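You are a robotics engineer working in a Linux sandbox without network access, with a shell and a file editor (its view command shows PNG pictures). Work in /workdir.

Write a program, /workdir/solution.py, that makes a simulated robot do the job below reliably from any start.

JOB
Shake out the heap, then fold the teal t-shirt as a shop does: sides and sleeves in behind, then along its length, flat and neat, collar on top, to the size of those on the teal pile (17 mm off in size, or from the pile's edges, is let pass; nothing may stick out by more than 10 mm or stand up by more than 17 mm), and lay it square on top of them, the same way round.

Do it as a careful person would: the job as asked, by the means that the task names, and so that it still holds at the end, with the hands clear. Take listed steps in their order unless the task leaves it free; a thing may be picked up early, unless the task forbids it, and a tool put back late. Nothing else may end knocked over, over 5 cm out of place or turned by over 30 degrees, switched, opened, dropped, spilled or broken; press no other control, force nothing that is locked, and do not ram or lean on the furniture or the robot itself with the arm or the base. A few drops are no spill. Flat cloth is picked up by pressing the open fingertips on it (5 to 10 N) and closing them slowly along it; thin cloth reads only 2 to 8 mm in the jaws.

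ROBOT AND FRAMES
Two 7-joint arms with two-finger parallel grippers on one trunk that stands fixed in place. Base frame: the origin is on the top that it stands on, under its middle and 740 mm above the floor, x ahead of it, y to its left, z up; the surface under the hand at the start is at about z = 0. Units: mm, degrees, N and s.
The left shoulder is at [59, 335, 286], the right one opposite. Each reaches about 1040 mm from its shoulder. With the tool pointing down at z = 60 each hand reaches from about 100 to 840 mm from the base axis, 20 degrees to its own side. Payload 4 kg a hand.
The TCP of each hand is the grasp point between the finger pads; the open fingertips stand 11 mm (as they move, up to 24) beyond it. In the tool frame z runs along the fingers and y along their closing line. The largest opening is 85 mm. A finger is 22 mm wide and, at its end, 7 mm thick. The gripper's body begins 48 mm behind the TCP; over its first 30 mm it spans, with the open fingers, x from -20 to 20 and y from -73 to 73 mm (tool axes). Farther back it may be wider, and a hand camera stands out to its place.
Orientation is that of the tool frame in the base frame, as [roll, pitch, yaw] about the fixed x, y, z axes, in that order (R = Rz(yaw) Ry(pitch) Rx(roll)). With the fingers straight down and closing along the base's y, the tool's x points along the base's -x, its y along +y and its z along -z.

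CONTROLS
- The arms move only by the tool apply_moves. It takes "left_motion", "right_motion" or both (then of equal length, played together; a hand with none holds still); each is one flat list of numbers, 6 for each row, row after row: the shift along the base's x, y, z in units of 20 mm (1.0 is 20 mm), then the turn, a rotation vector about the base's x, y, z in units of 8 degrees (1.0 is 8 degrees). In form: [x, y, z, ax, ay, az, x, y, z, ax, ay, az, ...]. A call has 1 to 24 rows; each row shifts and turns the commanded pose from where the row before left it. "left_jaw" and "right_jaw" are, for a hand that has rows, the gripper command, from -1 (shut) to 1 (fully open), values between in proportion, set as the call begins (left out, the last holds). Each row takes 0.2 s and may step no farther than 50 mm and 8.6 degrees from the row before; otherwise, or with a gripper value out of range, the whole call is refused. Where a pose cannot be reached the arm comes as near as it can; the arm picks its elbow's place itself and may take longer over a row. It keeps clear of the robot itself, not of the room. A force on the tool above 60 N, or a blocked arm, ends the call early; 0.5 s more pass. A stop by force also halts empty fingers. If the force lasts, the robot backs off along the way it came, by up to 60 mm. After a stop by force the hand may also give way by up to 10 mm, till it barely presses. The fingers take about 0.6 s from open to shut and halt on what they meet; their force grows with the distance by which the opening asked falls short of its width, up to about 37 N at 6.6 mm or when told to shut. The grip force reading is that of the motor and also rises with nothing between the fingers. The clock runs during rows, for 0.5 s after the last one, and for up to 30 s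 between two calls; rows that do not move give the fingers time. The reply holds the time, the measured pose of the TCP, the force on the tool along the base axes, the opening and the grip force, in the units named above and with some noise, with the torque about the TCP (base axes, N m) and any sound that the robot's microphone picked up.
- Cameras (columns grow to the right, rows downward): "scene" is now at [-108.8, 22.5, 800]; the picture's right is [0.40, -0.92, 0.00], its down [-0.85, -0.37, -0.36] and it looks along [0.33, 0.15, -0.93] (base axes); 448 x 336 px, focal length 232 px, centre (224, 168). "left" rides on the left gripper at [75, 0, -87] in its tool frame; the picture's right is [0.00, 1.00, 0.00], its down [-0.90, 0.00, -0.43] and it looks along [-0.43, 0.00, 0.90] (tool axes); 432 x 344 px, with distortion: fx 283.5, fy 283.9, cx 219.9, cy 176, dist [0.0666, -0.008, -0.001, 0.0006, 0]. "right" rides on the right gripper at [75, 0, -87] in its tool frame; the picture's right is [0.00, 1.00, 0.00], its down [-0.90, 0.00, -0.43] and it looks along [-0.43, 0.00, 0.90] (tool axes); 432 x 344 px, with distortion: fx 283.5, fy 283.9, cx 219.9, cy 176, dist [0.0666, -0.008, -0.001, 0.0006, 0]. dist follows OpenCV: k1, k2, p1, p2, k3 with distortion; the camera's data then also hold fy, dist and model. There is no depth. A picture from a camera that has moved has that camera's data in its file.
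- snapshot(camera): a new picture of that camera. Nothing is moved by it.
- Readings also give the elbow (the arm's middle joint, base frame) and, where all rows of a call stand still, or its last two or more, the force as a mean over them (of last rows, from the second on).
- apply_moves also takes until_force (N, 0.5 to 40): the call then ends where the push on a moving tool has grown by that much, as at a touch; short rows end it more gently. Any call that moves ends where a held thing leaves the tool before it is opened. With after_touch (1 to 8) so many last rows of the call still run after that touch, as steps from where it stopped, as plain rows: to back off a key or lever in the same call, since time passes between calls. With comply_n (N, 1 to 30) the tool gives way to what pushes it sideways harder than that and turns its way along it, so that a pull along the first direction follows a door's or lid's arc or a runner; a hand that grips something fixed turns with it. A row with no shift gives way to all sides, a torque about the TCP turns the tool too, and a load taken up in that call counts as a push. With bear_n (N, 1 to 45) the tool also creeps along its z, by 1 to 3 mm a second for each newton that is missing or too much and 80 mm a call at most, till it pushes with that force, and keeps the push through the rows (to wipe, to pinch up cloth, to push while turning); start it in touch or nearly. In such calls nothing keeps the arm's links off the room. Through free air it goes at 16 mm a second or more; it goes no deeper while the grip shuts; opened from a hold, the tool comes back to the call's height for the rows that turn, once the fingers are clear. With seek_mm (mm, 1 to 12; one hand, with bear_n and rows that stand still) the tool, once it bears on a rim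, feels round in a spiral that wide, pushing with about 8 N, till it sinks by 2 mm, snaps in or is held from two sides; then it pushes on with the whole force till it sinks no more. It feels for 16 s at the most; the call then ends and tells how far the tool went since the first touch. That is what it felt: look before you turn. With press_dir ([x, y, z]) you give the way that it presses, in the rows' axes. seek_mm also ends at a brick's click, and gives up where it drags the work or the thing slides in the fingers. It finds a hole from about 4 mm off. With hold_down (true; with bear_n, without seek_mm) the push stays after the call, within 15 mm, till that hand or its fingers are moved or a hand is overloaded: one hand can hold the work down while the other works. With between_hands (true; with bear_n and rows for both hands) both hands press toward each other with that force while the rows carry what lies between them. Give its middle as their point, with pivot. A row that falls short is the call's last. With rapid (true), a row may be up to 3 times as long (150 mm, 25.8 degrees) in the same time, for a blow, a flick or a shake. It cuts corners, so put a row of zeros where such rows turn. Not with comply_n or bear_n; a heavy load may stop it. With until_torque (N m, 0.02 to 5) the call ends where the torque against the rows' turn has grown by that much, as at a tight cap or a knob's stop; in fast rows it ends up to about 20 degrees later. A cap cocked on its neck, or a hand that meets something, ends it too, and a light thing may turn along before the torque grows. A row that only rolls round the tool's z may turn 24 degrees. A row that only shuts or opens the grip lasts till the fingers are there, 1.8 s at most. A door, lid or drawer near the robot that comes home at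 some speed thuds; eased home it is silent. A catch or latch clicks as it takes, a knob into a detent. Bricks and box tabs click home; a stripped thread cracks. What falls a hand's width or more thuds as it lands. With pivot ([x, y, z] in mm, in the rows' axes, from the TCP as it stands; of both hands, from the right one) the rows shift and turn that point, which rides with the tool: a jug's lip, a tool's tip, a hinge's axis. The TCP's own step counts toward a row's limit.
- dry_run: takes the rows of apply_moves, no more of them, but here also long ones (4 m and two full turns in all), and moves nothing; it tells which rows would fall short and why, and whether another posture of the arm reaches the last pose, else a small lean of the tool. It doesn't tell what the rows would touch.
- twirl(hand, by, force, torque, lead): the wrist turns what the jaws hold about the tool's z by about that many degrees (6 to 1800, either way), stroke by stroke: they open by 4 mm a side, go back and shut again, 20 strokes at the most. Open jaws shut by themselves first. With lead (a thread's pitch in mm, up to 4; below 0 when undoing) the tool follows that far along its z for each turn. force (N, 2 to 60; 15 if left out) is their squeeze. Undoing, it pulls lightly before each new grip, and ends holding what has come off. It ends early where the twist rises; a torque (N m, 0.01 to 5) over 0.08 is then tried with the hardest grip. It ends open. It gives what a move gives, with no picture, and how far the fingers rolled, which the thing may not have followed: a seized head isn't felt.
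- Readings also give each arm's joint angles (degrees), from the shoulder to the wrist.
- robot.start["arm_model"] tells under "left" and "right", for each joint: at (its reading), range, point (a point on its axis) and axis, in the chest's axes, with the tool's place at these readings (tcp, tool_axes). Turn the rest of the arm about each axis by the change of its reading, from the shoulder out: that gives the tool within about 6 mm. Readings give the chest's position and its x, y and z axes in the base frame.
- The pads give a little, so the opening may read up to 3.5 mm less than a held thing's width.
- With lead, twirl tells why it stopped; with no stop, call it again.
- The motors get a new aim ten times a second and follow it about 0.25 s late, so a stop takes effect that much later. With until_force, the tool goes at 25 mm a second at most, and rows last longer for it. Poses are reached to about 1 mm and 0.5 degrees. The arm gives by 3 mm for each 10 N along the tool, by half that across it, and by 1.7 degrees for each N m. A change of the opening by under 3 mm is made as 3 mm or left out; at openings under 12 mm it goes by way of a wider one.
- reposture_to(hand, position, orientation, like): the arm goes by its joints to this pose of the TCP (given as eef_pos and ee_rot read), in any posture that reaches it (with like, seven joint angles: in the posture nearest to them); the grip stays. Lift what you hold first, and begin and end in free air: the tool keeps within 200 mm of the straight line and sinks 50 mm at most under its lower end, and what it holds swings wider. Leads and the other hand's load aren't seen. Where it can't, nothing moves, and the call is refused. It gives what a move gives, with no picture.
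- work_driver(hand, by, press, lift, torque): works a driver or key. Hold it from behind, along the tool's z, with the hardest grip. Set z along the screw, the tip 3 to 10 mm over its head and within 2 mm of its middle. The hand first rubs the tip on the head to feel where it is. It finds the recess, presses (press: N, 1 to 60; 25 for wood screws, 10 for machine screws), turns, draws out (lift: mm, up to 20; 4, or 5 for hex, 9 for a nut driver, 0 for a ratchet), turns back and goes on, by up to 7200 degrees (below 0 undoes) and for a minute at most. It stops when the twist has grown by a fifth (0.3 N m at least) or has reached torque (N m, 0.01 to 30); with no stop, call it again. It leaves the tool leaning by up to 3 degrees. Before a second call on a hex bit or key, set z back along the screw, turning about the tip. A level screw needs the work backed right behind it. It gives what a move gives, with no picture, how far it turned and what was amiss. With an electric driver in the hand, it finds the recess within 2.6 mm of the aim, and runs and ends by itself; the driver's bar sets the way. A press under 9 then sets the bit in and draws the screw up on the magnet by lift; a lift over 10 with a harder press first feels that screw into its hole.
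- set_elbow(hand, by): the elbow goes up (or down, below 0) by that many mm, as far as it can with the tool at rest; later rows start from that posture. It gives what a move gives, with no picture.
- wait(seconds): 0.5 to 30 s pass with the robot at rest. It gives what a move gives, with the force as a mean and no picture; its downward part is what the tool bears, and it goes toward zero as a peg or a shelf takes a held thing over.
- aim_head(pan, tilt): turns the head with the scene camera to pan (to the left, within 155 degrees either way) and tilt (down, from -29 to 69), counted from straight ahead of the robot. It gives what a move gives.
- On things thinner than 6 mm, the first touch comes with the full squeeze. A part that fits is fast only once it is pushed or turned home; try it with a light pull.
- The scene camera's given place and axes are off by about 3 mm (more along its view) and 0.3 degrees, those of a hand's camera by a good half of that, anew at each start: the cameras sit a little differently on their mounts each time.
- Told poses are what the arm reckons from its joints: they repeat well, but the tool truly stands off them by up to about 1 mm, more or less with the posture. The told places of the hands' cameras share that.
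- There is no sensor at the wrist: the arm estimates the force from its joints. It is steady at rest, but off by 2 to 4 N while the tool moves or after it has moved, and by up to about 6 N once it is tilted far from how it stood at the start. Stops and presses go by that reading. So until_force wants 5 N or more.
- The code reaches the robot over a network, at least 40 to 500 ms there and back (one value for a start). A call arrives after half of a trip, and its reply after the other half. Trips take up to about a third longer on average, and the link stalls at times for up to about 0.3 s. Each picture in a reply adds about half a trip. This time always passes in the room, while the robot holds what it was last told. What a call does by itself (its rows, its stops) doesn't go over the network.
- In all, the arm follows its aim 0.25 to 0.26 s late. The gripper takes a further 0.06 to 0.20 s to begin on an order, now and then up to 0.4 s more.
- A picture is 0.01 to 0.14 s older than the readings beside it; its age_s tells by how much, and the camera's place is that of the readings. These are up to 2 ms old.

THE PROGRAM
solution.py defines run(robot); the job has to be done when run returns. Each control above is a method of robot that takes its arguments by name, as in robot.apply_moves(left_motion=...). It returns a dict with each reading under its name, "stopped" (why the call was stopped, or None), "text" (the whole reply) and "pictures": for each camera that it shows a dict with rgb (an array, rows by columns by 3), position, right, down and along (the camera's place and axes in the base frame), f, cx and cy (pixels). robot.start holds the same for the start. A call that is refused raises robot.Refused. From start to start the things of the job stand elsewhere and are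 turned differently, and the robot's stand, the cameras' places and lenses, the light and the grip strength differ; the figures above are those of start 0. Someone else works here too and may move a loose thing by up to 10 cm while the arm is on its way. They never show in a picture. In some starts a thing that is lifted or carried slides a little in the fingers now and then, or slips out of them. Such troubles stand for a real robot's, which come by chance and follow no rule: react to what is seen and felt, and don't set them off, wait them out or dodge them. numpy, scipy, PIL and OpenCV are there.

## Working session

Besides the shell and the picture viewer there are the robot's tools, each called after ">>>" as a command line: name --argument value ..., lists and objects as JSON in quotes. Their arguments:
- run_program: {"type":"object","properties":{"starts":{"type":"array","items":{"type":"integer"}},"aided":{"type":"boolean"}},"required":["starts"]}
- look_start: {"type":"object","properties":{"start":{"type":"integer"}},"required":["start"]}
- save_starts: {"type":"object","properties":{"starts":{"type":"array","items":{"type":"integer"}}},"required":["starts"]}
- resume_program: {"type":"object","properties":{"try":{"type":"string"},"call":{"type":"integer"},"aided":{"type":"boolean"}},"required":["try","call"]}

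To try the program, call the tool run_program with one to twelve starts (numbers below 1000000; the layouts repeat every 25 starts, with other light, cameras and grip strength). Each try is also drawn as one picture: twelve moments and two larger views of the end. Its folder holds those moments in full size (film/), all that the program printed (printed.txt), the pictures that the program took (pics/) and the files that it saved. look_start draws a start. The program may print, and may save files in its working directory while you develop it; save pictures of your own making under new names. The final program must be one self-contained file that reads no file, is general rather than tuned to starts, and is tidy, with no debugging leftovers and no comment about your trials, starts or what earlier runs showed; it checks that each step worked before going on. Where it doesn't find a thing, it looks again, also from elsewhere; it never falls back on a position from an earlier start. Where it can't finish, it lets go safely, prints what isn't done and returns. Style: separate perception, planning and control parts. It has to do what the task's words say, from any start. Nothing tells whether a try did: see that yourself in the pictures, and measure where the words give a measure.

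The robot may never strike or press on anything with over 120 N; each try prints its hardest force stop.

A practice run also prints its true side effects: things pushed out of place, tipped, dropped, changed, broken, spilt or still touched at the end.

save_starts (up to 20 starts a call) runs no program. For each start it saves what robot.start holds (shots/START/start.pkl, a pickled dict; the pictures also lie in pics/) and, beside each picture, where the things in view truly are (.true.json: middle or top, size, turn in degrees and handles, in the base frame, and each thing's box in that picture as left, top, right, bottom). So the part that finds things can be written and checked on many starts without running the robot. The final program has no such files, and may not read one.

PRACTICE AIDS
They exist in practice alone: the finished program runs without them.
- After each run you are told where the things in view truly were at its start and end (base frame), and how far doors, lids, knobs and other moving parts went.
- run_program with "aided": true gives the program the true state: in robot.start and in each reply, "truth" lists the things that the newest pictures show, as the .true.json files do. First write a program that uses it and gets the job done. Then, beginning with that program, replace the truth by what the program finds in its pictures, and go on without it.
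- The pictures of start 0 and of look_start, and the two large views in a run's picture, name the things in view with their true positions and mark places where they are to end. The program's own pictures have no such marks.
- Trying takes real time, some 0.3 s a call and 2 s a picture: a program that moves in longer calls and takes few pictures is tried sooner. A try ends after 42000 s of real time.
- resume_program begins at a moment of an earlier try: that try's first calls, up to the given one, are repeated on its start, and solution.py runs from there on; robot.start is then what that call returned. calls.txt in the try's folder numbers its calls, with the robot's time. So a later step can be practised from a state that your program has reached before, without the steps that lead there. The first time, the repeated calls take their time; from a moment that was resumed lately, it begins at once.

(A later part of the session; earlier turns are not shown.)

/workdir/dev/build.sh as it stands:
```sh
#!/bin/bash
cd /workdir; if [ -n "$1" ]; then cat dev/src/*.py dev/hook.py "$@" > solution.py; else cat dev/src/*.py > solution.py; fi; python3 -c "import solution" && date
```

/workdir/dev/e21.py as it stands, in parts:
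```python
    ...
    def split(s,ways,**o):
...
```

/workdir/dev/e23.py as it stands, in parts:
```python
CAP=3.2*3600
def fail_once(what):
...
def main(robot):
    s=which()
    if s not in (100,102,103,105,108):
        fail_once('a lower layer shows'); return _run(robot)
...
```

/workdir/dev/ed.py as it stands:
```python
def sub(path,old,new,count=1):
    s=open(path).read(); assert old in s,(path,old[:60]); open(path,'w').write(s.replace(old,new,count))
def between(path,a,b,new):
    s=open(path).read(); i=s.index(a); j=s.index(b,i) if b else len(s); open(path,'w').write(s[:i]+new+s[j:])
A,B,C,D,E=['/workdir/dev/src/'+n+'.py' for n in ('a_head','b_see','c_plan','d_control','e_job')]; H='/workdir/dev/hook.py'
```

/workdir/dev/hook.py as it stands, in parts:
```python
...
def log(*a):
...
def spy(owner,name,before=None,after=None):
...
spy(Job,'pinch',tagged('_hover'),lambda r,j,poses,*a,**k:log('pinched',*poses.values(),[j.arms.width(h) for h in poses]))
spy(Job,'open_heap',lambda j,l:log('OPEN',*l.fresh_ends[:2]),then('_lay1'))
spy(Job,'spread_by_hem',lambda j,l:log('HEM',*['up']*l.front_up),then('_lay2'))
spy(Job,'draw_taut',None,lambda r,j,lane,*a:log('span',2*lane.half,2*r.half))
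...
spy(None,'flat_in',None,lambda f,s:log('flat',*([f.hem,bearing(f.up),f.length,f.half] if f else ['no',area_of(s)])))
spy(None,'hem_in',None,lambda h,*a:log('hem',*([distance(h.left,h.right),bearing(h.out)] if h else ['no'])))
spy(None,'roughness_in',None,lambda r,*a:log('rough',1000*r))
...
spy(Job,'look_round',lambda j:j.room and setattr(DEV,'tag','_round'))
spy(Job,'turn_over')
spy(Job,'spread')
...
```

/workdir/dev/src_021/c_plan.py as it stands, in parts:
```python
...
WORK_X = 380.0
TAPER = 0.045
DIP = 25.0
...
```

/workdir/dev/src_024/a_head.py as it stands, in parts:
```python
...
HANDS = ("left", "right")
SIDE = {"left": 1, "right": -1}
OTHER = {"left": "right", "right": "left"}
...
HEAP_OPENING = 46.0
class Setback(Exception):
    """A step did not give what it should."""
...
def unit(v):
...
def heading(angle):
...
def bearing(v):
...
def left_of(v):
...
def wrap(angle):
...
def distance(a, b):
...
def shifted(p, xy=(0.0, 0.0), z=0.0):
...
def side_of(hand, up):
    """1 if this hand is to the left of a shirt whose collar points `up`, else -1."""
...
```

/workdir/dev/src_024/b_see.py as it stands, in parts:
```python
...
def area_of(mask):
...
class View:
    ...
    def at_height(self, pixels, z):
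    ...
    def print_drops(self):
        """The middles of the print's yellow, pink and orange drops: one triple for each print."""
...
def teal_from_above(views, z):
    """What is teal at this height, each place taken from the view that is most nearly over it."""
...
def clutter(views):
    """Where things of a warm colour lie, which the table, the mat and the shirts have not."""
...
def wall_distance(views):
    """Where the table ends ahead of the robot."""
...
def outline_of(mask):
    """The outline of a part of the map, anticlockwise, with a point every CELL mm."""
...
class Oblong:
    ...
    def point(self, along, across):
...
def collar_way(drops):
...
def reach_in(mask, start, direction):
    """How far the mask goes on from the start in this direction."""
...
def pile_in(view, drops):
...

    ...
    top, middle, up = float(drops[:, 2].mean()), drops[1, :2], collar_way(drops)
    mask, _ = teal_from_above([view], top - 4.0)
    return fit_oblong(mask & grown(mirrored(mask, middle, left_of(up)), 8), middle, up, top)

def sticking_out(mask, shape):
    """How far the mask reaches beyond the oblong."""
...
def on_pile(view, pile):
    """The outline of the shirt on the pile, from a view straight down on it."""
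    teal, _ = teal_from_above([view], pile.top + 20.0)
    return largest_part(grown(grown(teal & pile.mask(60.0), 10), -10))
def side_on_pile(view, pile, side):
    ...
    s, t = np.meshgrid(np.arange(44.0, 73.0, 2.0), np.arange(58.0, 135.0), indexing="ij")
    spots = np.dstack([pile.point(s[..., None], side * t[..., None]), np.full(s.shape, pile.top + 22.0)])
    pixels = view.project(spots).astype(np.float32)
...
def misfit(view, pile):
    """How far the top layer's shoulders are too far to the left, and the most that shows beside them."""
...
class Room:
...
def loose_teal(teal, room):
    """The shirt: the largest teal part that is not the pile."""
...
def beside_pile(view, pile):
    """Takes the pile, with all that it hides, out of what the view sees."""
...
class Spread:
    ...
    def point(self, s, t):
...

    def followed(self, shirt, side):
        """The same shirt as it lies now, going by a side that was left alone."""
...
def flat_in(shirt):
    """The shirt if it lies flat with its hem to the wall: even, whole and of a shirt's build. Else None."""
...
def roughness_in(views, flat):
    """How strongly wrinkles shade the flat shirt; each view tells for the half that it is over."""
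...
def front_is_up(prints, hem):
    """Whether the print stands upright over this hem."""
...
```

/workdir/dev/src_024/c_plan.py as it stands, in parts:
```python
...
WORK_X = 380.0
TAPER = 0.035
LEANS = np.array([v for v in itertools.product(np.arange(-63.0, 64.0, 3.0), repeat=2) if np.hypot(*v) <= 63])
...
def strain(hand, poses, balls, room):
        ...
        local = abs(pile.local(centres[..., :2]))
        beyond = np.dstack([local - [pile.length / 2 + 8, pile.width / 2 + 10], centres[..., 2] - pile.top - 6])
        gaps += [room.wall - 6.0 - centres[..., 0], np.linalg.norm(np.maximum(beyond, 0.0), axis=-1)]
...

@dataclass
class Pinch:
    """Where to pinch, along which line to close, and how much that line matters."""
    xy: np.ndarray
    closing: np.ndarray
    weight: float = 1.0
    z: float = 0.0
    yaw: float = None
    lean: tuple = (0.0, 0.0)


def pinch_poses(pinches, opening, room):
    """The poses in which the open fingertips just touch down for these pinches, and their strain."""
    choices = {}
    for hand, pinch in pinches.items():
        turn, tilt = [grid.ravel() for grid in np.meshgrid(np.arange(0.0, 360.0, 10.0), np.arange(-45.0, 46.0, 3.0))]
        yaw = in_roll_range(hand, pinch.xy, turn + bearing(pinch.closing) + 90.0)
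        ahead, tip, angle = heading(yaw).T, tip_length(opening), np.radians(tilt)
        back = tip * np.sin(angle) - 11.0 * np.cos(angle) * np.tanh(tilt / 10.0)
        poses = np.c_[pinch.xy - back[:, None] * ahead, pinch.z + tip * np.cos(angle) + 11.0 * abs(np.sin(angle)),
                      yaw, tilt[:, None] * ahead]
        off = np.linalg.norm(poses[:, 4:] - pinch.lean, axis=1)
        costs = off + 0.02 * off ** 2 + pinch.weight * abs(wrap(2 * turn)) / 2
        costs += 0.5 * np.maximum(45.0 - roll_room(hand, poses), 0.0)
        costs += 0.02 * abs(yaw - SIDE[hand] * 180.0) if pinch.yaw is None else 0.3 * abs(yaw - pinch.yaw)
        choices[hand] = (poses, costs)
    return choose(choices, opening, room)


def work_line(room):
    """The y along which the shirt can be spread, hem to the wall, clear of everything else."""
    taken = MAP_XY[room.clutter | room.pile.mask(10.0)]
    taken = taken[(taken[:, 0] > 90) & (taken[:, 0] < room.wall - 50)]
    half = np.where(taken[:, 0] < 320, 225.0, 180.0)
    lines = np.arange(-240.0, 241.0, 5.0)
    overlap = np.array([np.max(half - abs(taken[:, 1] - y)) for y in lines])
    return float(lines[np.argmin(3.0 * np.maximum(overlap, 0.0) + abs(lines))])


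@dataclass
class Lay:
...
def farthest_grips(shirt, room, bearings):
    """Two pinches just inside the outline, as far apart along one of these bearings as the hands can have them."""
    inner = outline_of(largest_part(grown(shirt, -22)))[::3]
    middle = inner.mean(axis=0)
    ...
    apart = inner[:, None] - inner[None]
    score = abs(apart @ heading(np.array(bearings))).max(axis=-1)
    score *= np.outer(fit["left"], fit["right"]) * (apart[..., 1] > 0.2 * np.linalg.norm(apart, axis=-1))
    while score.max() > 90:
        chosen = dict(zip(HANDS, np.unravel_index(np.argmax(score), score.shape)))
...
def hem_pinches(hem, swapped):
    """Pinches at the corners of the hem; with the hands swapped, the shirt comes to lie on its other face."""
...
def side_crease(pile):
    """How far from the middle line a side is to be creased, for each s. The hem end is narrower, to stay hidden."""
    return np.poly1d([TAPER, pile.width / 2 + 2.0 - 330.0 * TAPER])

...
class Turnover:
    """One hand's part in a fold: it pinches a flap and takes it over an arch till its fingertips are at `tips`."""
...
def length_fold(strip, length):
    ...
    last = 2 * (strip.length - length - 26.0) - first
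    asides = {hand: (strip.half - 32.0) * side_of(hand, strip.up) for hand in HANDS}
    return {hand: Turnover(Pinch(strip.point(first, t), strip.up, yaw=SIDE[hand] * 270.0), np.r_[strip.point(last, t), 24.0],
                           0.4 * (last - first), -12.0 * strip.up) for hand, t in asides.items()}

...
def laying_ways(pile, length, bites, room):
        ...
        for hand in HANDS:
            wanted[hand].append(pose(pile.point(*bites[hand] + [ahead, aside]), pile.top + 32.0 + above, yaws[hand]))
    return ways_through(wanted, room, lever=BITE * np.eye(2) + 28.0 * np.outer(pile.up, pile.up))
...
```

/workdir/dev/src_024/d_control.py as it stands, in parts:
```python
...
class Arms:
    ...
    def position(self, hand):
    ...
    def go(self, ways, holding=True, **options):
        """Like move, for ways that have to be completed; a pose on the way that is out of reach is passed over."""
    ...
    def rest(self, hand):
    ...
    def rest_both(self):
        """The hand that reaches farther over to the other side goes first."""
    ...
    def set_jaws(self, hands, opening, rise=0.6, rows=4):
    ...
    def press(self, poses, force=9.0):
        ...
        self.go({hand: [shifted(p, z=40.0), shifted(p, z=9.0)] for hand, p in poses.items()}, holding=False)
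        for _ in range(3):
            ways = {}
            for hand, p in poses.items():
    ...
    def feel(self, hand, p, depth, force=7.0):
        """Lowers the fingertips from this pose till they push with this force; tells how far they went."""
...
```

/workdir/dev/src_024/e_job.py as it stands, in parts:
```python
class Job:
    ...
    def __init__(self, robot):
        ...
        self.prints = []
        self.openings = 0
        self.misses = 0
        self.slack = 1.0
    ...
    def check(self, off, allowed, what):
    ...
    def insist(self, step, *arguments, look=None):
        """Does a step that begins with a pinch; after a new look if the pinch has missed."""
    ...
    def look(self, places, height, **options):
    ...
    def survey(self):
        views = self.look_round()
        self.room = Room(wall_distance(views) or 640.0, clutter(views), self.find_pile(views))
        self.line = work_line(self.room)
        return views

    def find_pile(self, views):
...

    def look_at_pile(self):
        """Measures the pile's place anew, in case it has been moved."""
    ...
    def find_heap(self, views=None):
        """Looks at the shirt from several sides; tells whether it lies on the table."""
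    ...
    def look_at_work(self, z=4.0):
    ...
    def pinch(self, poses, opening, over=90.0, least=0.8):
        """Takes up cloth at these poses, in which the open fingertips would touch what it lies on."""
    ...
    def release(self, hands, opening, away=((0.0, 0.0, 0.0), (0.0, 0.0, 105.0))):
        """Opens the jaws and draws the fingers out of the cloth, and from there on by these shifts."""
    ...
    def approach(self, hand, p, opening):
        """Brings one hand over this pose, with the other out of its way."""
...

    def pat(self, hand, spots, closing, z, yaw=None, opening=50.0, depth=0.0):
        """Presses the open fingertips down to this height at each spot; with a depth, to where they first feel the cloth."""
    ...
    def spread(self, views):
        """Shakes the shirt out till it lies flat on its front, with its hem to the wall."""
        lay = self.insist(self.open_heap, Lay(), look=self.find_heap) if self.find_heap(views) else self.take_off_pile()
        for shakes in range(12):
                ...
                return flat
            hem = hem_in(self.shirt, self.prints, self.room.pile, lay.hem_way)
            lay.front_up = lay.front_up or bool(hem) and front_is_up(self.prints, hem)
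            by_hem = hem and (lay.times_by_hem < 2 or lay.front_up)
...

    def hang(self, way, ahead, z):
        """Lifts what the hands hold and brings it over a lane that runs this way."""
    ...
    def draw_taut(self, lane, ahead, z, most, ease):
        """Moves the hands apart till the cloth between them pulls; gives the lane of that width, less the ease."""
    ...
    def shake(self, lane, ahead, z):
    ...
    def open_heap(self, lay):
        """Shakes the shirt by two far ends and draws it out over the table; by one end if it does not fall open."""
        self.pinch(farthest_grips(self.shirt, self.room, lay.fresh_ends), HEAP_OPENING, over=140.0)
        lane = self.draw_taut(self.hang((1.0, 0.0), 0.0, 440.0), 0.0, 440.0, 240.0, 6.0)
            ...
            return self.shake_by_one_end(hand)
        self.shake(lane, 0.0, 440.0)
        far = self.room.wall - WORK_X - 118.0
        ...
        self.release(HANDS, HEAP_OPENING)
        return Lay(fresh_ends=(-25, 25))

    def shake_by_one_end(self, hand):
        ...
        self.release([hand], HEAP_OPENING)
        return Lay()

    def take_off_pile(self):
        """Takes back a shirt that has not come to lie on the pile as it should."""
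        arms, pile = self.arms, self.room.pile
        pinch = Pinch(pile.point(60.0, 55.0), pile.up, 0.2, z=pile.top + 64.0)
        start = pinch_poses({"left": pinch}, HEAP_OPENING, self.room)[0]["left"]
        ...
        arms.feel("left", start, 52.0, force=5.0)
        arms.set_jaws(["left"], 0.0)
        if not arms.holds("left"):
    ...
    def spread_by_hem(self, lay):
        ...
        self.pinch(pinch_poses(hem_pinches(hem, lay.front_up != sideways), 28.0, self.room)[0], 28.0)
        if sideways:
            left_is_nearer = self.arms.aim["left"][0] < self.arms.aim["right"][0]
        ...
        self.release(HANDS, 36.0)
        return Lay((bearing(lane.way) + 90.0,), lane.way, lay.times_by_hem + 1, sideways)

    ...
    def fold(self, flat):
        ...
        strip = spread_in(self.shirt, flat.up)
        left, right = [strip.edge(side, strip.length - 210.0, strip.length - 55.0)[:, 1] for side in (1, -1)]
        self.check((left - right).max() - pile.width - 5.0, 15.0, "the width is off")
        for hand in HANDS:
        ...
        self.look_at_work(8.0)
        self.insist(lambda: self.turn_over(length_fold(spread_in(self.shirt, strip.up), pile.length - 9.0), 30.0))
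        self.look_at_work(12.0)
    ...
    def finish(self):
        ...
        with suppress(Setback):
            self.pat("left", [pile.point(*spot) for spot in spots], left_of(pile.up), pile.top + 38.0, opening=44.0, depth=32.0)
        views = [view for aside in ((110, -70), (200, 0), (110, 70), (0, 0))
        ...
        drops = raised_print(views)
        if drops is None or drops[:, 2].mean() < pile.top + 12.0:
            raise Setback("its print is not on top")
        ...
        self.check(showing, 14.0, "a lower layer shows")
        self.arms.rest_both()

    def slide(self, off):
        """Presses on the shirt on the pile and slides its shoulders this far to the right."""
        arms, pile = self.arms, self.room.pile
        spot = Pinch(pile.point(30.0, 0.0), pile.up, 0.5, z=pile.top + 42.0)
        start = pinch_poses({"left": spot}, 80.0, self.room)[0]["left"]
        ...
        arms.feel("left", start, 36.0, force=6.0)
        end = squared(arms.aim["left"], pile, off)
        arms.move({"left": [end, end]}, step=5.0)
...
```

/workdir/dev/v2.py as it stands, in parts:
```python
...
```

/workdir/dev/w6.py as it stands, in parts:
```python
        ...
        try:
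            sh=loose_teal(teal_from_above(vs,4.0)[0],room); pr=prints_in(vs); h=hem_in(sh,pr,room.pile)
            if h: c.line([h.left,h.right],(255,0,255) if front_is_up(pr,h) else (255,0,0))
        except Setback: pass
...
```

>>> run_program --starts '[106,110,107,105]' --aided true

```text
start 106: the program ran to its end; ended at 64 s after 38 calls; force stops 0; side effects: none; picture: runs/025_start106/film.png
truly, at the start (base frame, mm): teal t-shirt middle [243.0, 221.0, 32.0], its own corners (two of the hem, then the upper outer ends) [[169.0, 193.0, 1.0], [236.0, 222.0, 1.0], [319.0, 141.0, 1.0], [168.0, 278.0, 1.0]], the middle of its top edge [330.0, 223.0, 5.0], 21% lying open; yellow duster middle [440.0, -220.0, 20.0], its own corners [[502.0, -212.0, 1.0], [578.0, -275.0, 17.0], [341.0, -325.0, 2.0], [389.0, -129.0, 1.0]], 27% lying open; folded teal t-shirt middle [135.0, 564.0, 52.0], turned -75.0 degrees; folded teal t-shirt middle [147.0, 567.0, 31.0], turned -73.0 degrees; folded teal t-shirt middle [140.0, 572.0, 10.0], turned -76.0 degrees
truly, at the end (base frame, mm): teal t-shirt middle [243.0, 221.0, 32.0], its own corners (two of the hem, then the upper outer ends) [[169.0, 193.0, 1.0], [236.0, 222.0, 1.0], [319.0, 141.0, 1.0], [168.0, 278.0, 1.0]], the middle of its top edge [330.0, 223.0, 5.0], 21% lying open; folded teal t-shirt middle [135.0, 564.0, 52.0], turned -75.0 degrees; folded teal t-shirt middle [147.0, 566.0, 31.0], turned -73.0 degrees; folded teal t-shirt middle [140.0, 572.0, 10.0], turned -76.0 degrees; leaflet middle [537.0, -620.0, 133.0], turned -90.0 degrees; wooden caddy middle [228.0, -675.0, 35.0], turned -90.0 degrees; sanding block middle [107.0, -475.0, 18.0], turned -90.0 degrees

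start 110: the program ran to its end; ended at 52 s after 33 calls; force stops 0; side effects: none; picture: runs/025_start110/film.png
truly, at the start (base frame, mm): teal t-shirt middle [221.0, 47.0, 32.0], its own corners (two of the hem, then the upper outer ends) [[144.0, 27.0, 1.0], [214.0, 49.0, 1.0], [288.0, -41.0, 1.0], [153.0, 112.0, 1.0]], the middle of its top edge [308.0, 40.0, 5.0], 21% lying open; folded teal t-shirt middle [294.0, 278.0, 52.0], turned -114.0 degrees; folded teal t-shirt middle [301.0, 274.0, 31.0], turned -113.0 degrees; folded teal t-shirt middle [297.0, 283.0, 10.0], turned -116.0 degrees; yellow duster middle [440.0, -420.0, 20.0], its own corners [[502.0, -412.0, 1.0], [578.0, -475.0, 17.0], [341.0, -525.0, 2.0], [389.0, -329.0, 1.0]], 27% lying open
truly, at the end (base frame, mm): teal t-shirt middle [221.0, 47.0, 32.0], its own corners (two of the hem, then the upper outer ends) [[144.0, 27.0, 1.0], [214.0, 49.0, 1.0], [288.0, -41.0, 1.0], [153.0, 112.0, 1.0]], the middle of its top edge [308.0, 40.0, 5.0], 21% lying open; folded teal t-shirt middle [294.0, 278.0, 52.0], turned -114.0 degrees; folded teal t-shirt middle [301.0, 274.0, 31.0], turned -113.0 degrees; folded teal t-shirt middle [297.0, 283.0, 10.0], turned -116.0 degrees; yellow duster middle [440.0, -420.0, 20.0], its own corners [[502.0, -412.0, 1.0], [578.0, -475.0, 17.0], [341.0, -525.0, 2.0], [389.0, -329.0, 1.0]], 27% lying open

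start 107: the program ran to its end; ended at 54 s after 37 calls; force stops 0; side effects: none; picture: runs/025_start107/film.png
truly, at the start (base frame, mm): teal t-shirt middle [219.0, -14.0, 32.0], its own corners (two of the hem, then the upper outer ends) [[148.0, -50.0, 1.0], [211.0, -14.0, 1.0], [304.0, -85.0, 1.0], [138.0, 34.0, 1.0]], the middle of its top edge [305.0, -2.0, 5.0], 20% lying open; yellow duster middle [440.0, -520.0, 20.0], its own corners [[502.0, -512.0, 1.0], [578.0, -575.0, 17.0], [341.0, -625.0, 2.0], [389.0, -429.0, 1.0]], 27% lying open; folded teal t-shirt middle [237.0, 169.0, 52.0], turned -101.0 degrees; folded teal t-shirt middle [247.0, 158.0, 31.0], turned -100.0 degrees; folded teal t-shirt middle [241.0, 166.0, 10.0], turned -103.0 degrees
truly, at the end (base frame, mm): teal t-shirt middle [219.0, -14.0, 32.0], its own corners (two of the hem, then the upper outer ends) [[148.0, -50.0, 1.0], [211.0, -14.0, 1.0], [304.0, -85.0, 1.0], [138.0, 34.0, 1.0]], the middle of its top edge [305.0, -2.0, 5.0], 20% lying open; folded teal t-shirt middle [237.0, 169.0, 52.0], turned -101.0 degrees; folded teal t-shirt middle [247.0, 158.0, 31.0], turned -100.0 degrees; folded teal t-shirt middle [241.0, 166.0, 10.0], turned -103.0 degrees; yellow duster middle [440.0, -520.0, 20.0], its own corners [[502.0, -512.0, 1.0], [578.0, -575.0, 17.0], [341.0, -625.0, 2.0], [389.0, -429.0, 1.0]], 27% lying open

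start 105: the program ran to its end; ended at 54 s after 32 calls; force stops 0; side effects: none; picture: runs/025_start105/film.png
truly, at the start (base frame, mm): teal t-shirt middle [219.0, 62.0, 32.0], its own corners (two of the hem, then the upper outer ends) [[140.0, 71.0, 1.0], [213.0, 66.0, 1.0], [250.0, -44.0, 1.0], [178.0, 147.0, 1.0]], the middle of its top edge [297.0, 24.0, 5.0], 21% lying open; folded teal t-shirt middle [255.0, 320.0, 52.0], turned -85.0 degrees; folded teal t-shirt middle [268.0, 323.0, 31.0], turned -84.0 degrees; folded teal t-shirt middle [261.0, 326.0, 10.0], turned -87.0 degrees
truly, at the end (base frame, mm): teal t-shirt middle [219.0, 62.0, 32.0], its own corners (two of the hem, then the upper outer ends) [[140.0, 71.0, 1.0], [213.0, 66.0, 1.0], [250.0, -44.0, 1.0], [178.0, 147.0, 1.0]], the middle of its top edge [297.0, 24.0, 5.0], 21% lying open; folded teal t-shirt middle [255.0, 320.0, 52.0], turned -85.0 degrees; folded teal t-shirt middle [268.0, 323.0, 31.0], turned -84.0 degrees; folded teal t-shirt middle [261.0, 326.0, 10.0], turned -87.0 degrees; yellow duster middle [440.0, -420.0, 20.0], its own corners [[502.0, -412.0, 1.0], [578.0, -475.0, 17.0], [341.0, -525.0, 2.0], [389.0, -329.0, 1.0]], 27% lying open
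```

```bash
cd /workdir; grep -h '^TOP' runs/025_start*/log.txt; grep -A9 -m1 '^start' runs/025_start106/log.txt | cut -c1-80
```

```text
TOP 51.88 51.88 55.75 14.3
TOP 51.88 55.88 57.74 5.5
TOP 57.44 57.44 58.47 6.6
TOP 57.44 53.44 56.97 12.0
TOP 60.18 56.18 57.54 7.3
TOP 60.18 56.18 57.87 6.4
TOP 51.43 55.43 57.14 10.0
TOP 51.43 55.43 57.47 8.3
start [94.1, 553.3, 99.6, 177.0, -0.0, 0.0] 22.13
[23] t=47.7 r=1 L[94, 553, 99] F[0, 0, 2] w39.5 q[-80, 13, 1, 85] | R[341, -520,
[24] t=48.8 r=1 L[94, 553, 95] F[1, 0, 3] w39.5 q[-80, 14, 1, 85] | R[340, -520,
[25] t=49.8 r=1 L[94, 553, 92] F[2, 0, 2] w39.5 q[-80, 14, 1, 85] | R[340, -520,
[26] t=50.8 r=1 L[94, 553, 87] F[0, 0, 1] w39.5 q[-80, 15, 1, 85] | R[340, -520,
[27] t=51.8 r=1 L[94, 553, 84] F[1, -1, 2] w39.5 q[-80, 16, 0, 85] | R[340, -520
[28] t=52.8 r=2 L[94, 553, 81] F[1, 0, 7] w39.5 q[-80, 17, 0, 85] | R[340, -520,
felt 20.0
TOP 57.44 57.44 58.47 6.6
[29] t=54.0 r=2 L[94, 553, 159] F[1, 0, 1] w39.5 q[-80, 2, 1, 84] | R[340, -520,
```

```bash
cd /workdir; cat > /tmp/edit.py <<'E'
exec(open('/workdir/dev/ed.py').read())
# pile height by touch
sub(E,'''        self.room = Room(wall_distance(views) or 640.0, clutter(views), self.find_pile(views))
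''','''        self.room = Room(wall_distance(views) or 640.0, clutter(views), self.find_pile(views))
        self.room.pile.top = self.feel_pile()
        self.look_at_pile()
''')
sub(E,'''    def look_at_pile(self):''','''    def feel_pile(self):
        """The pile's height, which a touch tells better than the pictures."""
        pile = self.room.pile
        start = self.touch(Pinch(pile.point(-30.0, 0.0), pile.up, 0.0, z=pile.top + 18.0), 40.0, 32.0)
        sunk = start[2] - self.arms.position("left")[2]
        self.arms.go({"left": shifted(start, z=60.0)}, holding=False)
        return pile.top + 18.0 - sunk

    def look_at_pile(self):''')
sub(E,'''    def pat(self, hand''','''    def touch(self, spot, opening, depth):
        """Lowers the left hand's open fingertips from this spot till they bear; gives the pose at which they began."""
        start = pinch_poses({"left": spot}, opening, self.room)[0]["left"]
        self.approach("left", start, opening)
        self.arms.feel("left", start, depth, force=5.0)
        return start

    def pat(self, hand''')
between(E,'''        pinch = Pinch(pile.point(60.0, 55.0)''','''        arms.set_jaws(["left"], 0.0)''','''        self.touch(Pinch(pile.point(60.0, 55.0), pile.up, 0.2, z=pile.top + 56.0), HEAP_OPENING, 56.0)
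''')
between(E,'''        spot = Pinch(pile.point(30.0, 0.0)''','''        end = squared''','''        self.touch(Pinch(pile.point(30.0, 0.0), pile.up, 0.5, z=pile.top + 32.0), 80.0, 36.0)
''')
sub(E,'pile.top + 38.0, opening=44.0, depth=32.0','pile.top + 32.0, opening=44.0, depth=28.0')
sub(E,'pile.top + 12.0','pile.top + 9.0')
sub(B,'teal_from_above([view], top - 4.0)','teal_from_above([view], top - 6.0)')
sub(B,'pile.top + 20.0','pile.top + 18.0'); sub(B,'pile.top + 22.0','pile.top + 20.0')
sub(C,'pile.top + 32.0 + above','pile.top + 28.0 + above'); sub(C,'centres[..., 2] - pile.top - 6]','centres[..., 2] - pile.top - 2]')
# folds
sub(C,'TAPER = 0.035','TAPER = 0.045'); sub(C,'pile.width / 2 + 2.0 - 330.0','pile.width / 2 + 3.0 - 330.0')
sub(E,'pile.length - 9.0','pile.length - 6.0')
sub(B,'''    def followed(self''','''    def chest(self):
        """How far the left and the right side are to the left of the middle line, along the chest."""
        return [self.edge(side, self.length - 160.0, self.length - 55.0)[:, 1] for side in (1, -1)]

    def followed(self''')
sub(E,'''        left, right = [strip.edge(side, strip.length - 210.0, strip.length - 55.0)[:, 1] for side in (1, -1)]
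''','''        left, right = strip.chest()
''')
sub(C,'''    asides = {hand: (strip.half - 32.0) * side_of(hand, strip.up) for hand in HANDS}
    return {hand: Turnover(Pinch(strip.point(first, t), strip.up, yaw=SIDE[hand] * 270.0), np.r_[strip.point(last, t), 24.0],
''','''    bent = np.mean(strip.chest())
    asides = {hand: (strip.half - 32.0) * side_of(hand, strip.up) for hand in HANDS}
    return {hand: Turnover(Pinch(strip.point(first, t), strip.up, yaw=SIDE[hand] * 270.0), np.r_[strip.point(last, t + bent), 24.0],
''')
# the end
between(E,'''        for _ in range(3):
            if abs(off) < 5.0:''','''        self.arms.rest_both()

    def slide''','''        for worth in (5.0, 7.0):
            if abs(off) < worth:
                break
            self.slide(off)
            view, = self.look({"left": pile.middle}, 400, towards=pile.middle)
            off, showing = misfit(view, pile)
        self.check(off, 11.0, "it lies aside")
        self.check(sticking_out(on_pile(view, pile), pile), 20.0, "it hangs over")
        self.check(showing, 10.0, "a lower layer shows")
''')
# recovery
between(B,'''@dataclass
class Hem:''',None,'''@dataclass
class Hem:
    """A straight edge between two corners, left and right as seen from inside the shirt."""
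    left: np.ndarray
    right: np.ndarray
    front_up: bool = False

    @property
    def out(self):
        return -left_of(unit(self.left - self.right))


def prints_in(views):
    """The drops of each print that is seen on the table."""
    return [view.at_height(drops, 8.0) for view in views for drops in view.print_drops()]


def is_bunched(shirt, pile):
    return area_of(shirt) < 1.5 * pile.width * pile.length


def hem_in(shirt, prints, pile, way, within):
    """The edge that faces about this way and is most like a hem, or None.

    A hem is straight, square at its ends, long enough and far from the print.
    """
    if is_bunched(shirt, pile):
        return None
    outline = outline_of(shirt)
    best, least = None, 40.0
    for angle in bearing(way) + np.arange(-within, within + 1.0, 4.0):
        first, last = [np.argmax(outline @ heading(angle + aside)) for aside in (-31.0, 31.0)]
        hem = Hem(outline[last], outline[first])
        length = distance(hem.left, hem.right)
        if not 1.33 < length / pile.width < 1.9 or any((hem.left - drops[1]) @ hem.out < 150.0 for drops in prints):
            continue
        edge = np.roll(outline, -first, axis=0)[:(last - first) % len(outline)]
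        inside = (hem.left + hem.right) / 2 - 50.0 * hem.out
        behind = sum(reach_in(shirt, inside, side * left_of(hem.out)) for side in (-1, 1))
        fault = abs((edge - hem.right) @ hem.out).max() + 0.3 * abs(behind - length) + 0.5 * abs(wrap(angle - bearing(hem.out)))
        if fault < least:
            best, least = replace(hem, front_up=any(collar_way(drops) @ hem.out < -0.7 for drops in prints)), fault
    return best


@dataclass
class Lay:
    """What is known of the shirt from how it was last laid down: `lowest` is the way to the part that hung lowest."""
    lowest: np.ndarray
    hands: int = 0
    times_by_hem: int = 0
    front_up: bool = False

    def hem(self, shirt, prints, pile):
        """The hem is looked for where it was put down, else anywhere but where the hands were."""
        hem = hem_in(shirt, prints, pile, -self.lowest, 24.0) if self.times_by_hem else None
        if hem:
            return replace(hem, front_up=hem.front_up or self.front_up)
        return hem_in(shirt, prints, pile, self.lowest, 128.0)
''')
between(C,'''@dataclass
class Lay:''','''    inner = outline_of(largest''','''def farthest_grips(shirt, room, lowest):
    """Two pinches just inside the outline, as far apart as the hands can have them, one of them on the part that hung lowest."""
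''')
sub(C,'''    score = abs(apart @ heading(np.array(bearings))).max(axis=-1)
    score *= np.outer(fit["left"], fit["right"]) * (apart[..., 1] > 0.2 * np.linalg.norm(apart, axis=-1))
    while score.max() > 90:''','''    span, low = np.linalg.norm(apart, axis=-1), inner @ lowest
    score = span + 4.0 * (np.maximum.outer(low, low) - low.min())
    score *= np.outer(fit["left"], fit["right"]) * (apart[..., 1] > 0.2 * span) * (span > 90.0)
    while score.max() > 0.0:''')
between(E,'''        lay = self.insist(self.open_heap, Lay(), look''','''    def hang(''','''        lay = self.insist(self.open_heap, Lay(np.zeros(2)), look=self.find_heap) if self.find_heap(views) else self.take_off_pile()
        for _ in range(14):
            views = self.look_at_work()
            flat = None if self.prints else flat_in(self.shirt)
            if flat and roughness_in(views, flat) < 0.023 + 0.006 * max(lay.times_by_hem, 1):
                return flat
            hem = lay.hem(self.shirt, self.prints, self.room.pile)
            by_hem = hem and (flat or hem.front_up or lay.times_by_hem < 2)
            lay = self.insist(self.spread_by_hem if by_hem else self.open_heap, lay)
        raise Setback("the shirt does not come to lie flat")

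''')
between(E,'''        self.pinch(farthest_grips(self.shirt''','''        self.shake(lane, 0.0, 440.0)''','''        grips = farthest_grips(self.shirt, self.room, lay.lowest)
        self.pinch(grips, HEAP_OPENING, over=140.0)
        lane = self.draw_taut(self.hang((1.0, 0.0), 0.0, 440.0), 0.0, 440.0, 240.0, 6.0)
        if lane.half < 150.0 or lay.hands == 2 and is_bunched(self.shirt, self.room.pile):
            hand = max(HANDS, key=lambda hand: grips[hand][:2] @ lay.lowest)
            self.release([OTHER[hand]], HEAP_OPENING, [(0.0, SIDE[OTHER[hand]] * 60.0, 0.0)])
            self.arms.rest(OTHER[hand])
            return self.shake_by_one_end(hand)
''')
sub(E,'return Lay(fresh_ends=(-25, 25))','return Lay(lane.way, hands=2)')
sub(E,'        return Lay()\n','        return Lay(lane.way, hands=1)\n')
sub(E,'        self.openings = 0\n','')
between(E,'''        hem = hem_in(self.shirt, self.prints, self.room.pile, lay.hem_way)
        if not hem:''','''        if sideways:''','''        hem = lay.hem(self.shirt, self.prints, self.room.pile)
        if not hem:
            return lay
        sideways = (-1 if hem.front_up else 1) * hem.out[0] < -0.4
        self.pinch(pinch_poses(hem_pinches(hem, hem.front_up != sideways), 28.0, self.room)[0], 28.0)
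''')
sub(E,'return Lay((bearing(lane.way) + 90.0,), lane.way, lay.times_by_hem + 1, sideways)','return Lay(-lane.way, 2, lay.times_by_hem + 1, sideways)')
sub(H,"lambda j,l:log('OPEN',*l.fresh_ends[:2])","lambda j,l:log('OPEN',l.hands)")
sub(H,"lambda j,l:log('HEM',*['up']*l.front_up)","lambda j,l:log('HEM')")
sub(H,"[distance(h.left,h.right),bearing(h.out)] if h else ['no']","[int(distance(h.left,h.right)),int(bearing(h.out))]+['up']*bool(h.front_up) if h else ['no']")
sub(H,"spy(Job,'turn_over')","spy(Job,'turn_over'); spy(Job,'feel_pile',None,lambda r,j:log('top',float(r)))")
sub('/workdir/dev/w6.py','h=hem_in(sh,pr,room.pile)','h=hem_in(sh,pr,room.pile,(1,0),180)'); sub('/workdir/dev/w6.py','front_is_up(pr,h)','h.front_up')
E
python3 /tmp/edit.py; dev/build.sh dev/e0.py; cat dev/mock.py; python3 dev/mock.py 024_start104 | cut -c1-160 | tail -40
```

```text
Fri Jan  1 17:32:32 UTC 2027
"""Dry check of solution.py against saved pictures: python3 dev/mock.py RUN"""
import sys,os,glob,pickle,numpy as np,time
sys.path.insert(0,'/workdir'); import solution as S
from scipy.spatial.transform import Rotation as R
run=sys.argv[1]; st=run.split('start')[1]
snaps=[(f.split('/')[-1][9:-4],pickle.load(open(f,'rb'))) for f in sorted(glob.glob(f'/workdir/runs/{run}/snap_*.pkl'))]
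d=f'/tmp/mock_start{st}'; os.makedirs(d,exist_ok=True); os.chdir(d); os.system('rm -f *.txt *.pkl')
class Robot:
    class Refused(Exception): pass
    def __init__(s):
        s.st=dict(snaps[0][1]['state']); s.st.update(text='',stopped=None); s.start=dict(s.st); s.used=set()
    def rep(s,dt=0.5): s.st['time']+=dt; return dict(s.st)
    def apply_moves(s,**k):
        n=0
        for h in S.HANDS:
            m=k.get(h+'_motion')
            if m is None: continue
            m=np.reshape(m,(-1,6)); assert 1<=len(m)<=24; n=len(m); f=3 if k.get('rapid') else 1
            assert np.linalg.norm(m[:,:3],axis=1).max()*20<=50*f+1e-6 and np.linalg.norm(m[:,3:],axis=1).max()*8<=8.6*f,(m,)
            p=np.array(s.st[h+'_eef_pos']); r=R.from_euler('xyz',s.st[h+'_ee_rot'],degrees=True)
            for row in m: p=p+20*row[:3]; r=R.from_rotvec(8*row[3:],degrees=True)*r
            s.st[h+'_eef_pos']=p.tolist(); s.st[h+'_ee_rot']=r.as_euler('xyz',degrees=True).tolist()
            if h+'_jaw' in k: s.st[h+'_grip_width']=max((k[h+'_jaw']+1)*42.5,5.0)
            tip=p+r.apply([0,0,S.tip_length(s.st[h+'_grip_width'])])
            s.st[h+'_force']=[0,0,max(0,(5-tip[2])*3)]
        return s.rep(0.5+0.2*n)
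    def dry_run(s,**k): return {'text':'fine'}
    def reposture_to(s,**k): raise s.Refused()
    def wait(s,seconds): return s.rep(seconds)
    def set_elbow(s,**k): return s.rep()
    def aim_head(s,**k): return s.rep()
robot=Robot()
TINT={D['cam']:S.View(D['pic'],D['cam'],D['state']).tint for n,D in snaps[:2]}
def view(self,camera):
    tag=S.DEV.tag
    if not any(n.endswith(tag) for n,D in snaps): tag={'_sidepat':'_side2','_foldpat':'_fold','_pat':'_end','_slid':'_pat','_lay3':'_lay2','_lay0':'_lay1','_pile':'','_hover':S.DEV.after or '_heap'}.get(tag,tag)
    if S.DEV.tag=='_pile' and tag=='': D=snaps[4][1]; return S.View(D['pic'],D['cam'],D['state'],TINT.get(D['cam']))
    c=[i for i,(n,D) in enumerate(snaps) if n==camera+tag] or [i for i,(n,D) in enumerate(snaps) if n.endswith(tag)] or [len(snaps)-1]
    i=([i for i in c if i not in robot.used] or c[-1:])[0]; robot.used.add(i); D=snaps[i][1]
    return S.View(D['pic'],D['cam'],D['state'],TINT.get(D['cam']))
S.Arms.view=view
t=time.time(); S.run(robot); print('cpu',round(time.time()-t),'sim',round(robot.st['time']))
print(''.join(l[:230].rstrip()+'\n' for l in open('log.txt') if len(sys.argv)>2 or not l.startswith(('[','   ['))))
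rough 35.37
hem 296 3
HEM
hem 296 3
pinched [553.6, 156.9, 23.3, 273.7, 0.0, -0.0] [570.5, -106.7, 23.3, -266.3, -0.0, 0.0] [5.0, 5.0]
span 260.13 314.13
flat [567.4, 10.7] -178.73 419.89 159.0
rough 22.44
pinched [268.7, 202.5, 23.5, 181.3, -3.0, -0.1] [544.3, 151.3, 23.0, 1.3, 0.0, 0.0] [5.0, 5.0]
check the first side's crease is off 2.1
MOVED
SETBACK in pinch : the shirt has been moved
SETBACK in turn_over : the shirt has been moved
SETBACK in fold_side : the shirt has been moved
pinched [552.5, -121.6, 23.0, 2.0, 0.0, 0.0] [265.6, -198.9, 23.5, -178.0, -3.0, -0.1] [5.0, 5.0]
check the width is off 5.12
strip [587.1, 23.8] -178.71 418.59 90.39
MOVED
SETBACK in pinch : the shirt has been moved
SETBACK in turn_over : the shirt has been moved
strip [393.9, 17.6] -178.58 218.77 95.82
pinched [378.4, 81.1, 23.2, 271.4, 0.0, -0.0] [381.5, -44.6, 23.7, -268.6, -0.1, 3.0] [5.0, 5.0]
folded [274.8, 5.7] 179.3 194.0 214.0 20.0
check the length is off -8.0
check a part sticks out 4.14
onpile [290.6, 355.6] -7.7 182.0 224.0 45.46
pile2 [290.6, 355.6] -7.7 182.0 224.0 45.46
folded [286.2, 12.9] -177.6 192.0 216.0 20.0
laying [-76.0, 72.0] [-82.0, -63.5] [226.8, 438.6, 93.5, 262.3, -3.0, -6.0] [199.4, 300.3, 93.5, -97.7, 3.0, 12.0]
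MOVED
SETBACK in pinch : the shirt has been moved
folded [272.8, 7.3] 179.1 193.0 216.5 20.0
laying [-70.0, 72.5] [-80.0, -64.0] [232.6, 439.1, 93.5, 262.3, -3.0, -9.0] [201.1, 300.4, 93.5, -97.7, 3.0, 9.0]
pinched [359.9, 78.4, 20.6, 269.1, -0.0, -0.0] [367.7, -63.2, 23.0, -90.9, 0.3, 18.0] [5.0, 5.0]
felt 28.0
misfit 3.0 0.0
check it lies aside 3.0
check it hangs over 13.45
check a lower layer shows 0.0
```

```bash
cd /workdir; grep -c 'def feel_pile' dev/src/e_job.py; cat > /tmp/edit2.py <<'E'
exec(open('/workdir/dev/ed.py').read())
between(E,'''        start = self.touch(Pinch(pile.point(-30.0, 0.0)''','''    def look_at_pile''','''        start = self.touch(Pinch(pile.point(-30.0, 0.0), pile.up, 0.0, z=pile.top + 18.0), 40.0, 40.0)
        lower = start[2] - self.arms.position("left")[2] - 18.0
        self.arms.go({"left": shifted(start, z=60.0)}, holding=False)
        return pile.top - lower if lower < 15.0 else pile.top

''')
E
python3 /tmp/edit2.py
sed -e 's/(100,102,103,105,108)/(125,127,128,130)/' -e 's/Lay()/Lay(np.zeros(2))/' -e 's/3.2\*3600/3.3*3600/' dev/e23.py > dev/e25.py; dev/build.sh dev/e25.py
python3 dev/mock.py 024_start109 | cut -c1-120 | grep -v '^pinched\|MOVED\|moved' | head -70 | paste -sd'|'
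```

```text
1
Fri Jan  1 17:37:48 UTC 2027
Beginning again: forced a lower layer shows.|Done: the shirt lies folded on the pile.|cpu 11 sim 465|onpile [238.1, 493.8] -11.4 180.0 220.5 53.64|felt 40.0|top 53.64|onpile [237.8, 494.2] -11.7 180.0 220.5 53.64|pile2 [237.8, 494.2] -11.7 180.0 220.5 53.64|pile [237.8, 494.2] -11.7 180.0 220.5 53.64 wall 644.0 line 75.0|OPEN 0|span 182.74 468.0|hem 291 4|HEM|hem 291 4|span 255.72 309.72|flat [565.0, 71.1] 179.04 416.13 160.03|rough 19.88|check the first side's crease is off 2.53|check the width is off -10.89|strip [584.1, 74.0] 179.33 427.85 85.25|folded [272.9, 79.8] -179.4 178.0 213.0 20.0|check the length is off -5.5|check a part sticks out 2.44|onpile [237.7, 494.1] -11.7 180.0 222.0 53.64|pile2 [237.7, 494.1] -11.7 180.0 222.0 53.64|folded [272.8, 78.7] -179.9 177.0 214.0 20.0|laying [-77.0, 61.5] [-79.0, -56.5] [173.9, 572.6, 101.6, 258.3, 0.0, -9.0] [157.2, 448.6, 101.6, -101.7, -9.0, 18.0]|felt 28.0|misfit -4.0 0.0|check it lies aside -4.0|check it hangs over 6.54|check a lower layer shows 0.0|FORCED FAIL a lower layer shows|SETBACK in finish : forced a lower layer shows|LETGO|TAKEOFF|felt 56.0|BYONE left|flat no 37784.0|hem no|OPEN 1|span 267.26 468.0|flat no 62372.0|hem 256 -57|HEM|hem 256 -57|span 220.19 274.19|flat [573.8, 85.1] 177.05 419.18 150.28|rough 37.43|hem 274 1|HEM|hem 274 1|span 238.18 292.18|flat [573.8, 85.1] 177.05 419.18 150.28|rough 37.43|hem 274 1|HEM|hem 274 1|span 238.18 292.18|flat [573.8, 85.1] 177.05 419.18 150.28|rough 37.43|check the first side's crease is off 10.91|check the width is off 9.32|strip [580.2, 85.2] 174.13 424.3 88.8|strip [378.9, 105.7] 178.02 221.38 96.1|folded [271.6, 109.5] 178.0 196.0 218.0 20.0|check the length is off -2.0|check a part sticks out 2.57|onpile [237.7, 494.1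] -11.7 180.0 222.0 53.64|pile2 [237.7, 494.1] -11.7 180.0 222.0 53.64
```

```bash
cd /workdir; cat > /tmp/g.py <<'E'
exec(open('/workdir/dev/w1.py').read().split("if __name__")[0])
ims=[]
for run in runs_of(['024','103','105','108','110']):
    room,line,L=room_of(run); fs=sorted(glob.glob(f'/workdir/runs/{run}/snap_*.pkl'))
    for i in [i for i,f in enumerate(fs) if re.search(r'left_lay1.pkl',f)][3:9]:
        raw=load(run,[i,i+1]); c=Canvas(raw,(365,line),230,300,3.2,5,run[9:])
        sh=loose_teal(teal_from_above([beside_pile(v,room.pile) for v in raw],4.0)[0],room)
        try:
            for h,p in farthest_grips(sh,room,np.array([1.,0])).items(): c.dot(p[:2],(255,0,0) if h=='left' else (255,255,255))
        except Setback as e: print(run,e)
        ims.append(c.im)
sheet(ims,8)
E
head -5 dev/tl.py; python3 /tmp/g.py
```

```text
import sys,glob,pickle,json,time
src=''.join(open(f).read() for f in sorted(glob.glob('/workdir/dev/src/*.py')))
exec(compile(src,'src','exec'))
from PIL import Image,ImageDraw
np.set_printoptions(precision=1,suppress=True,linewidth=160)
```

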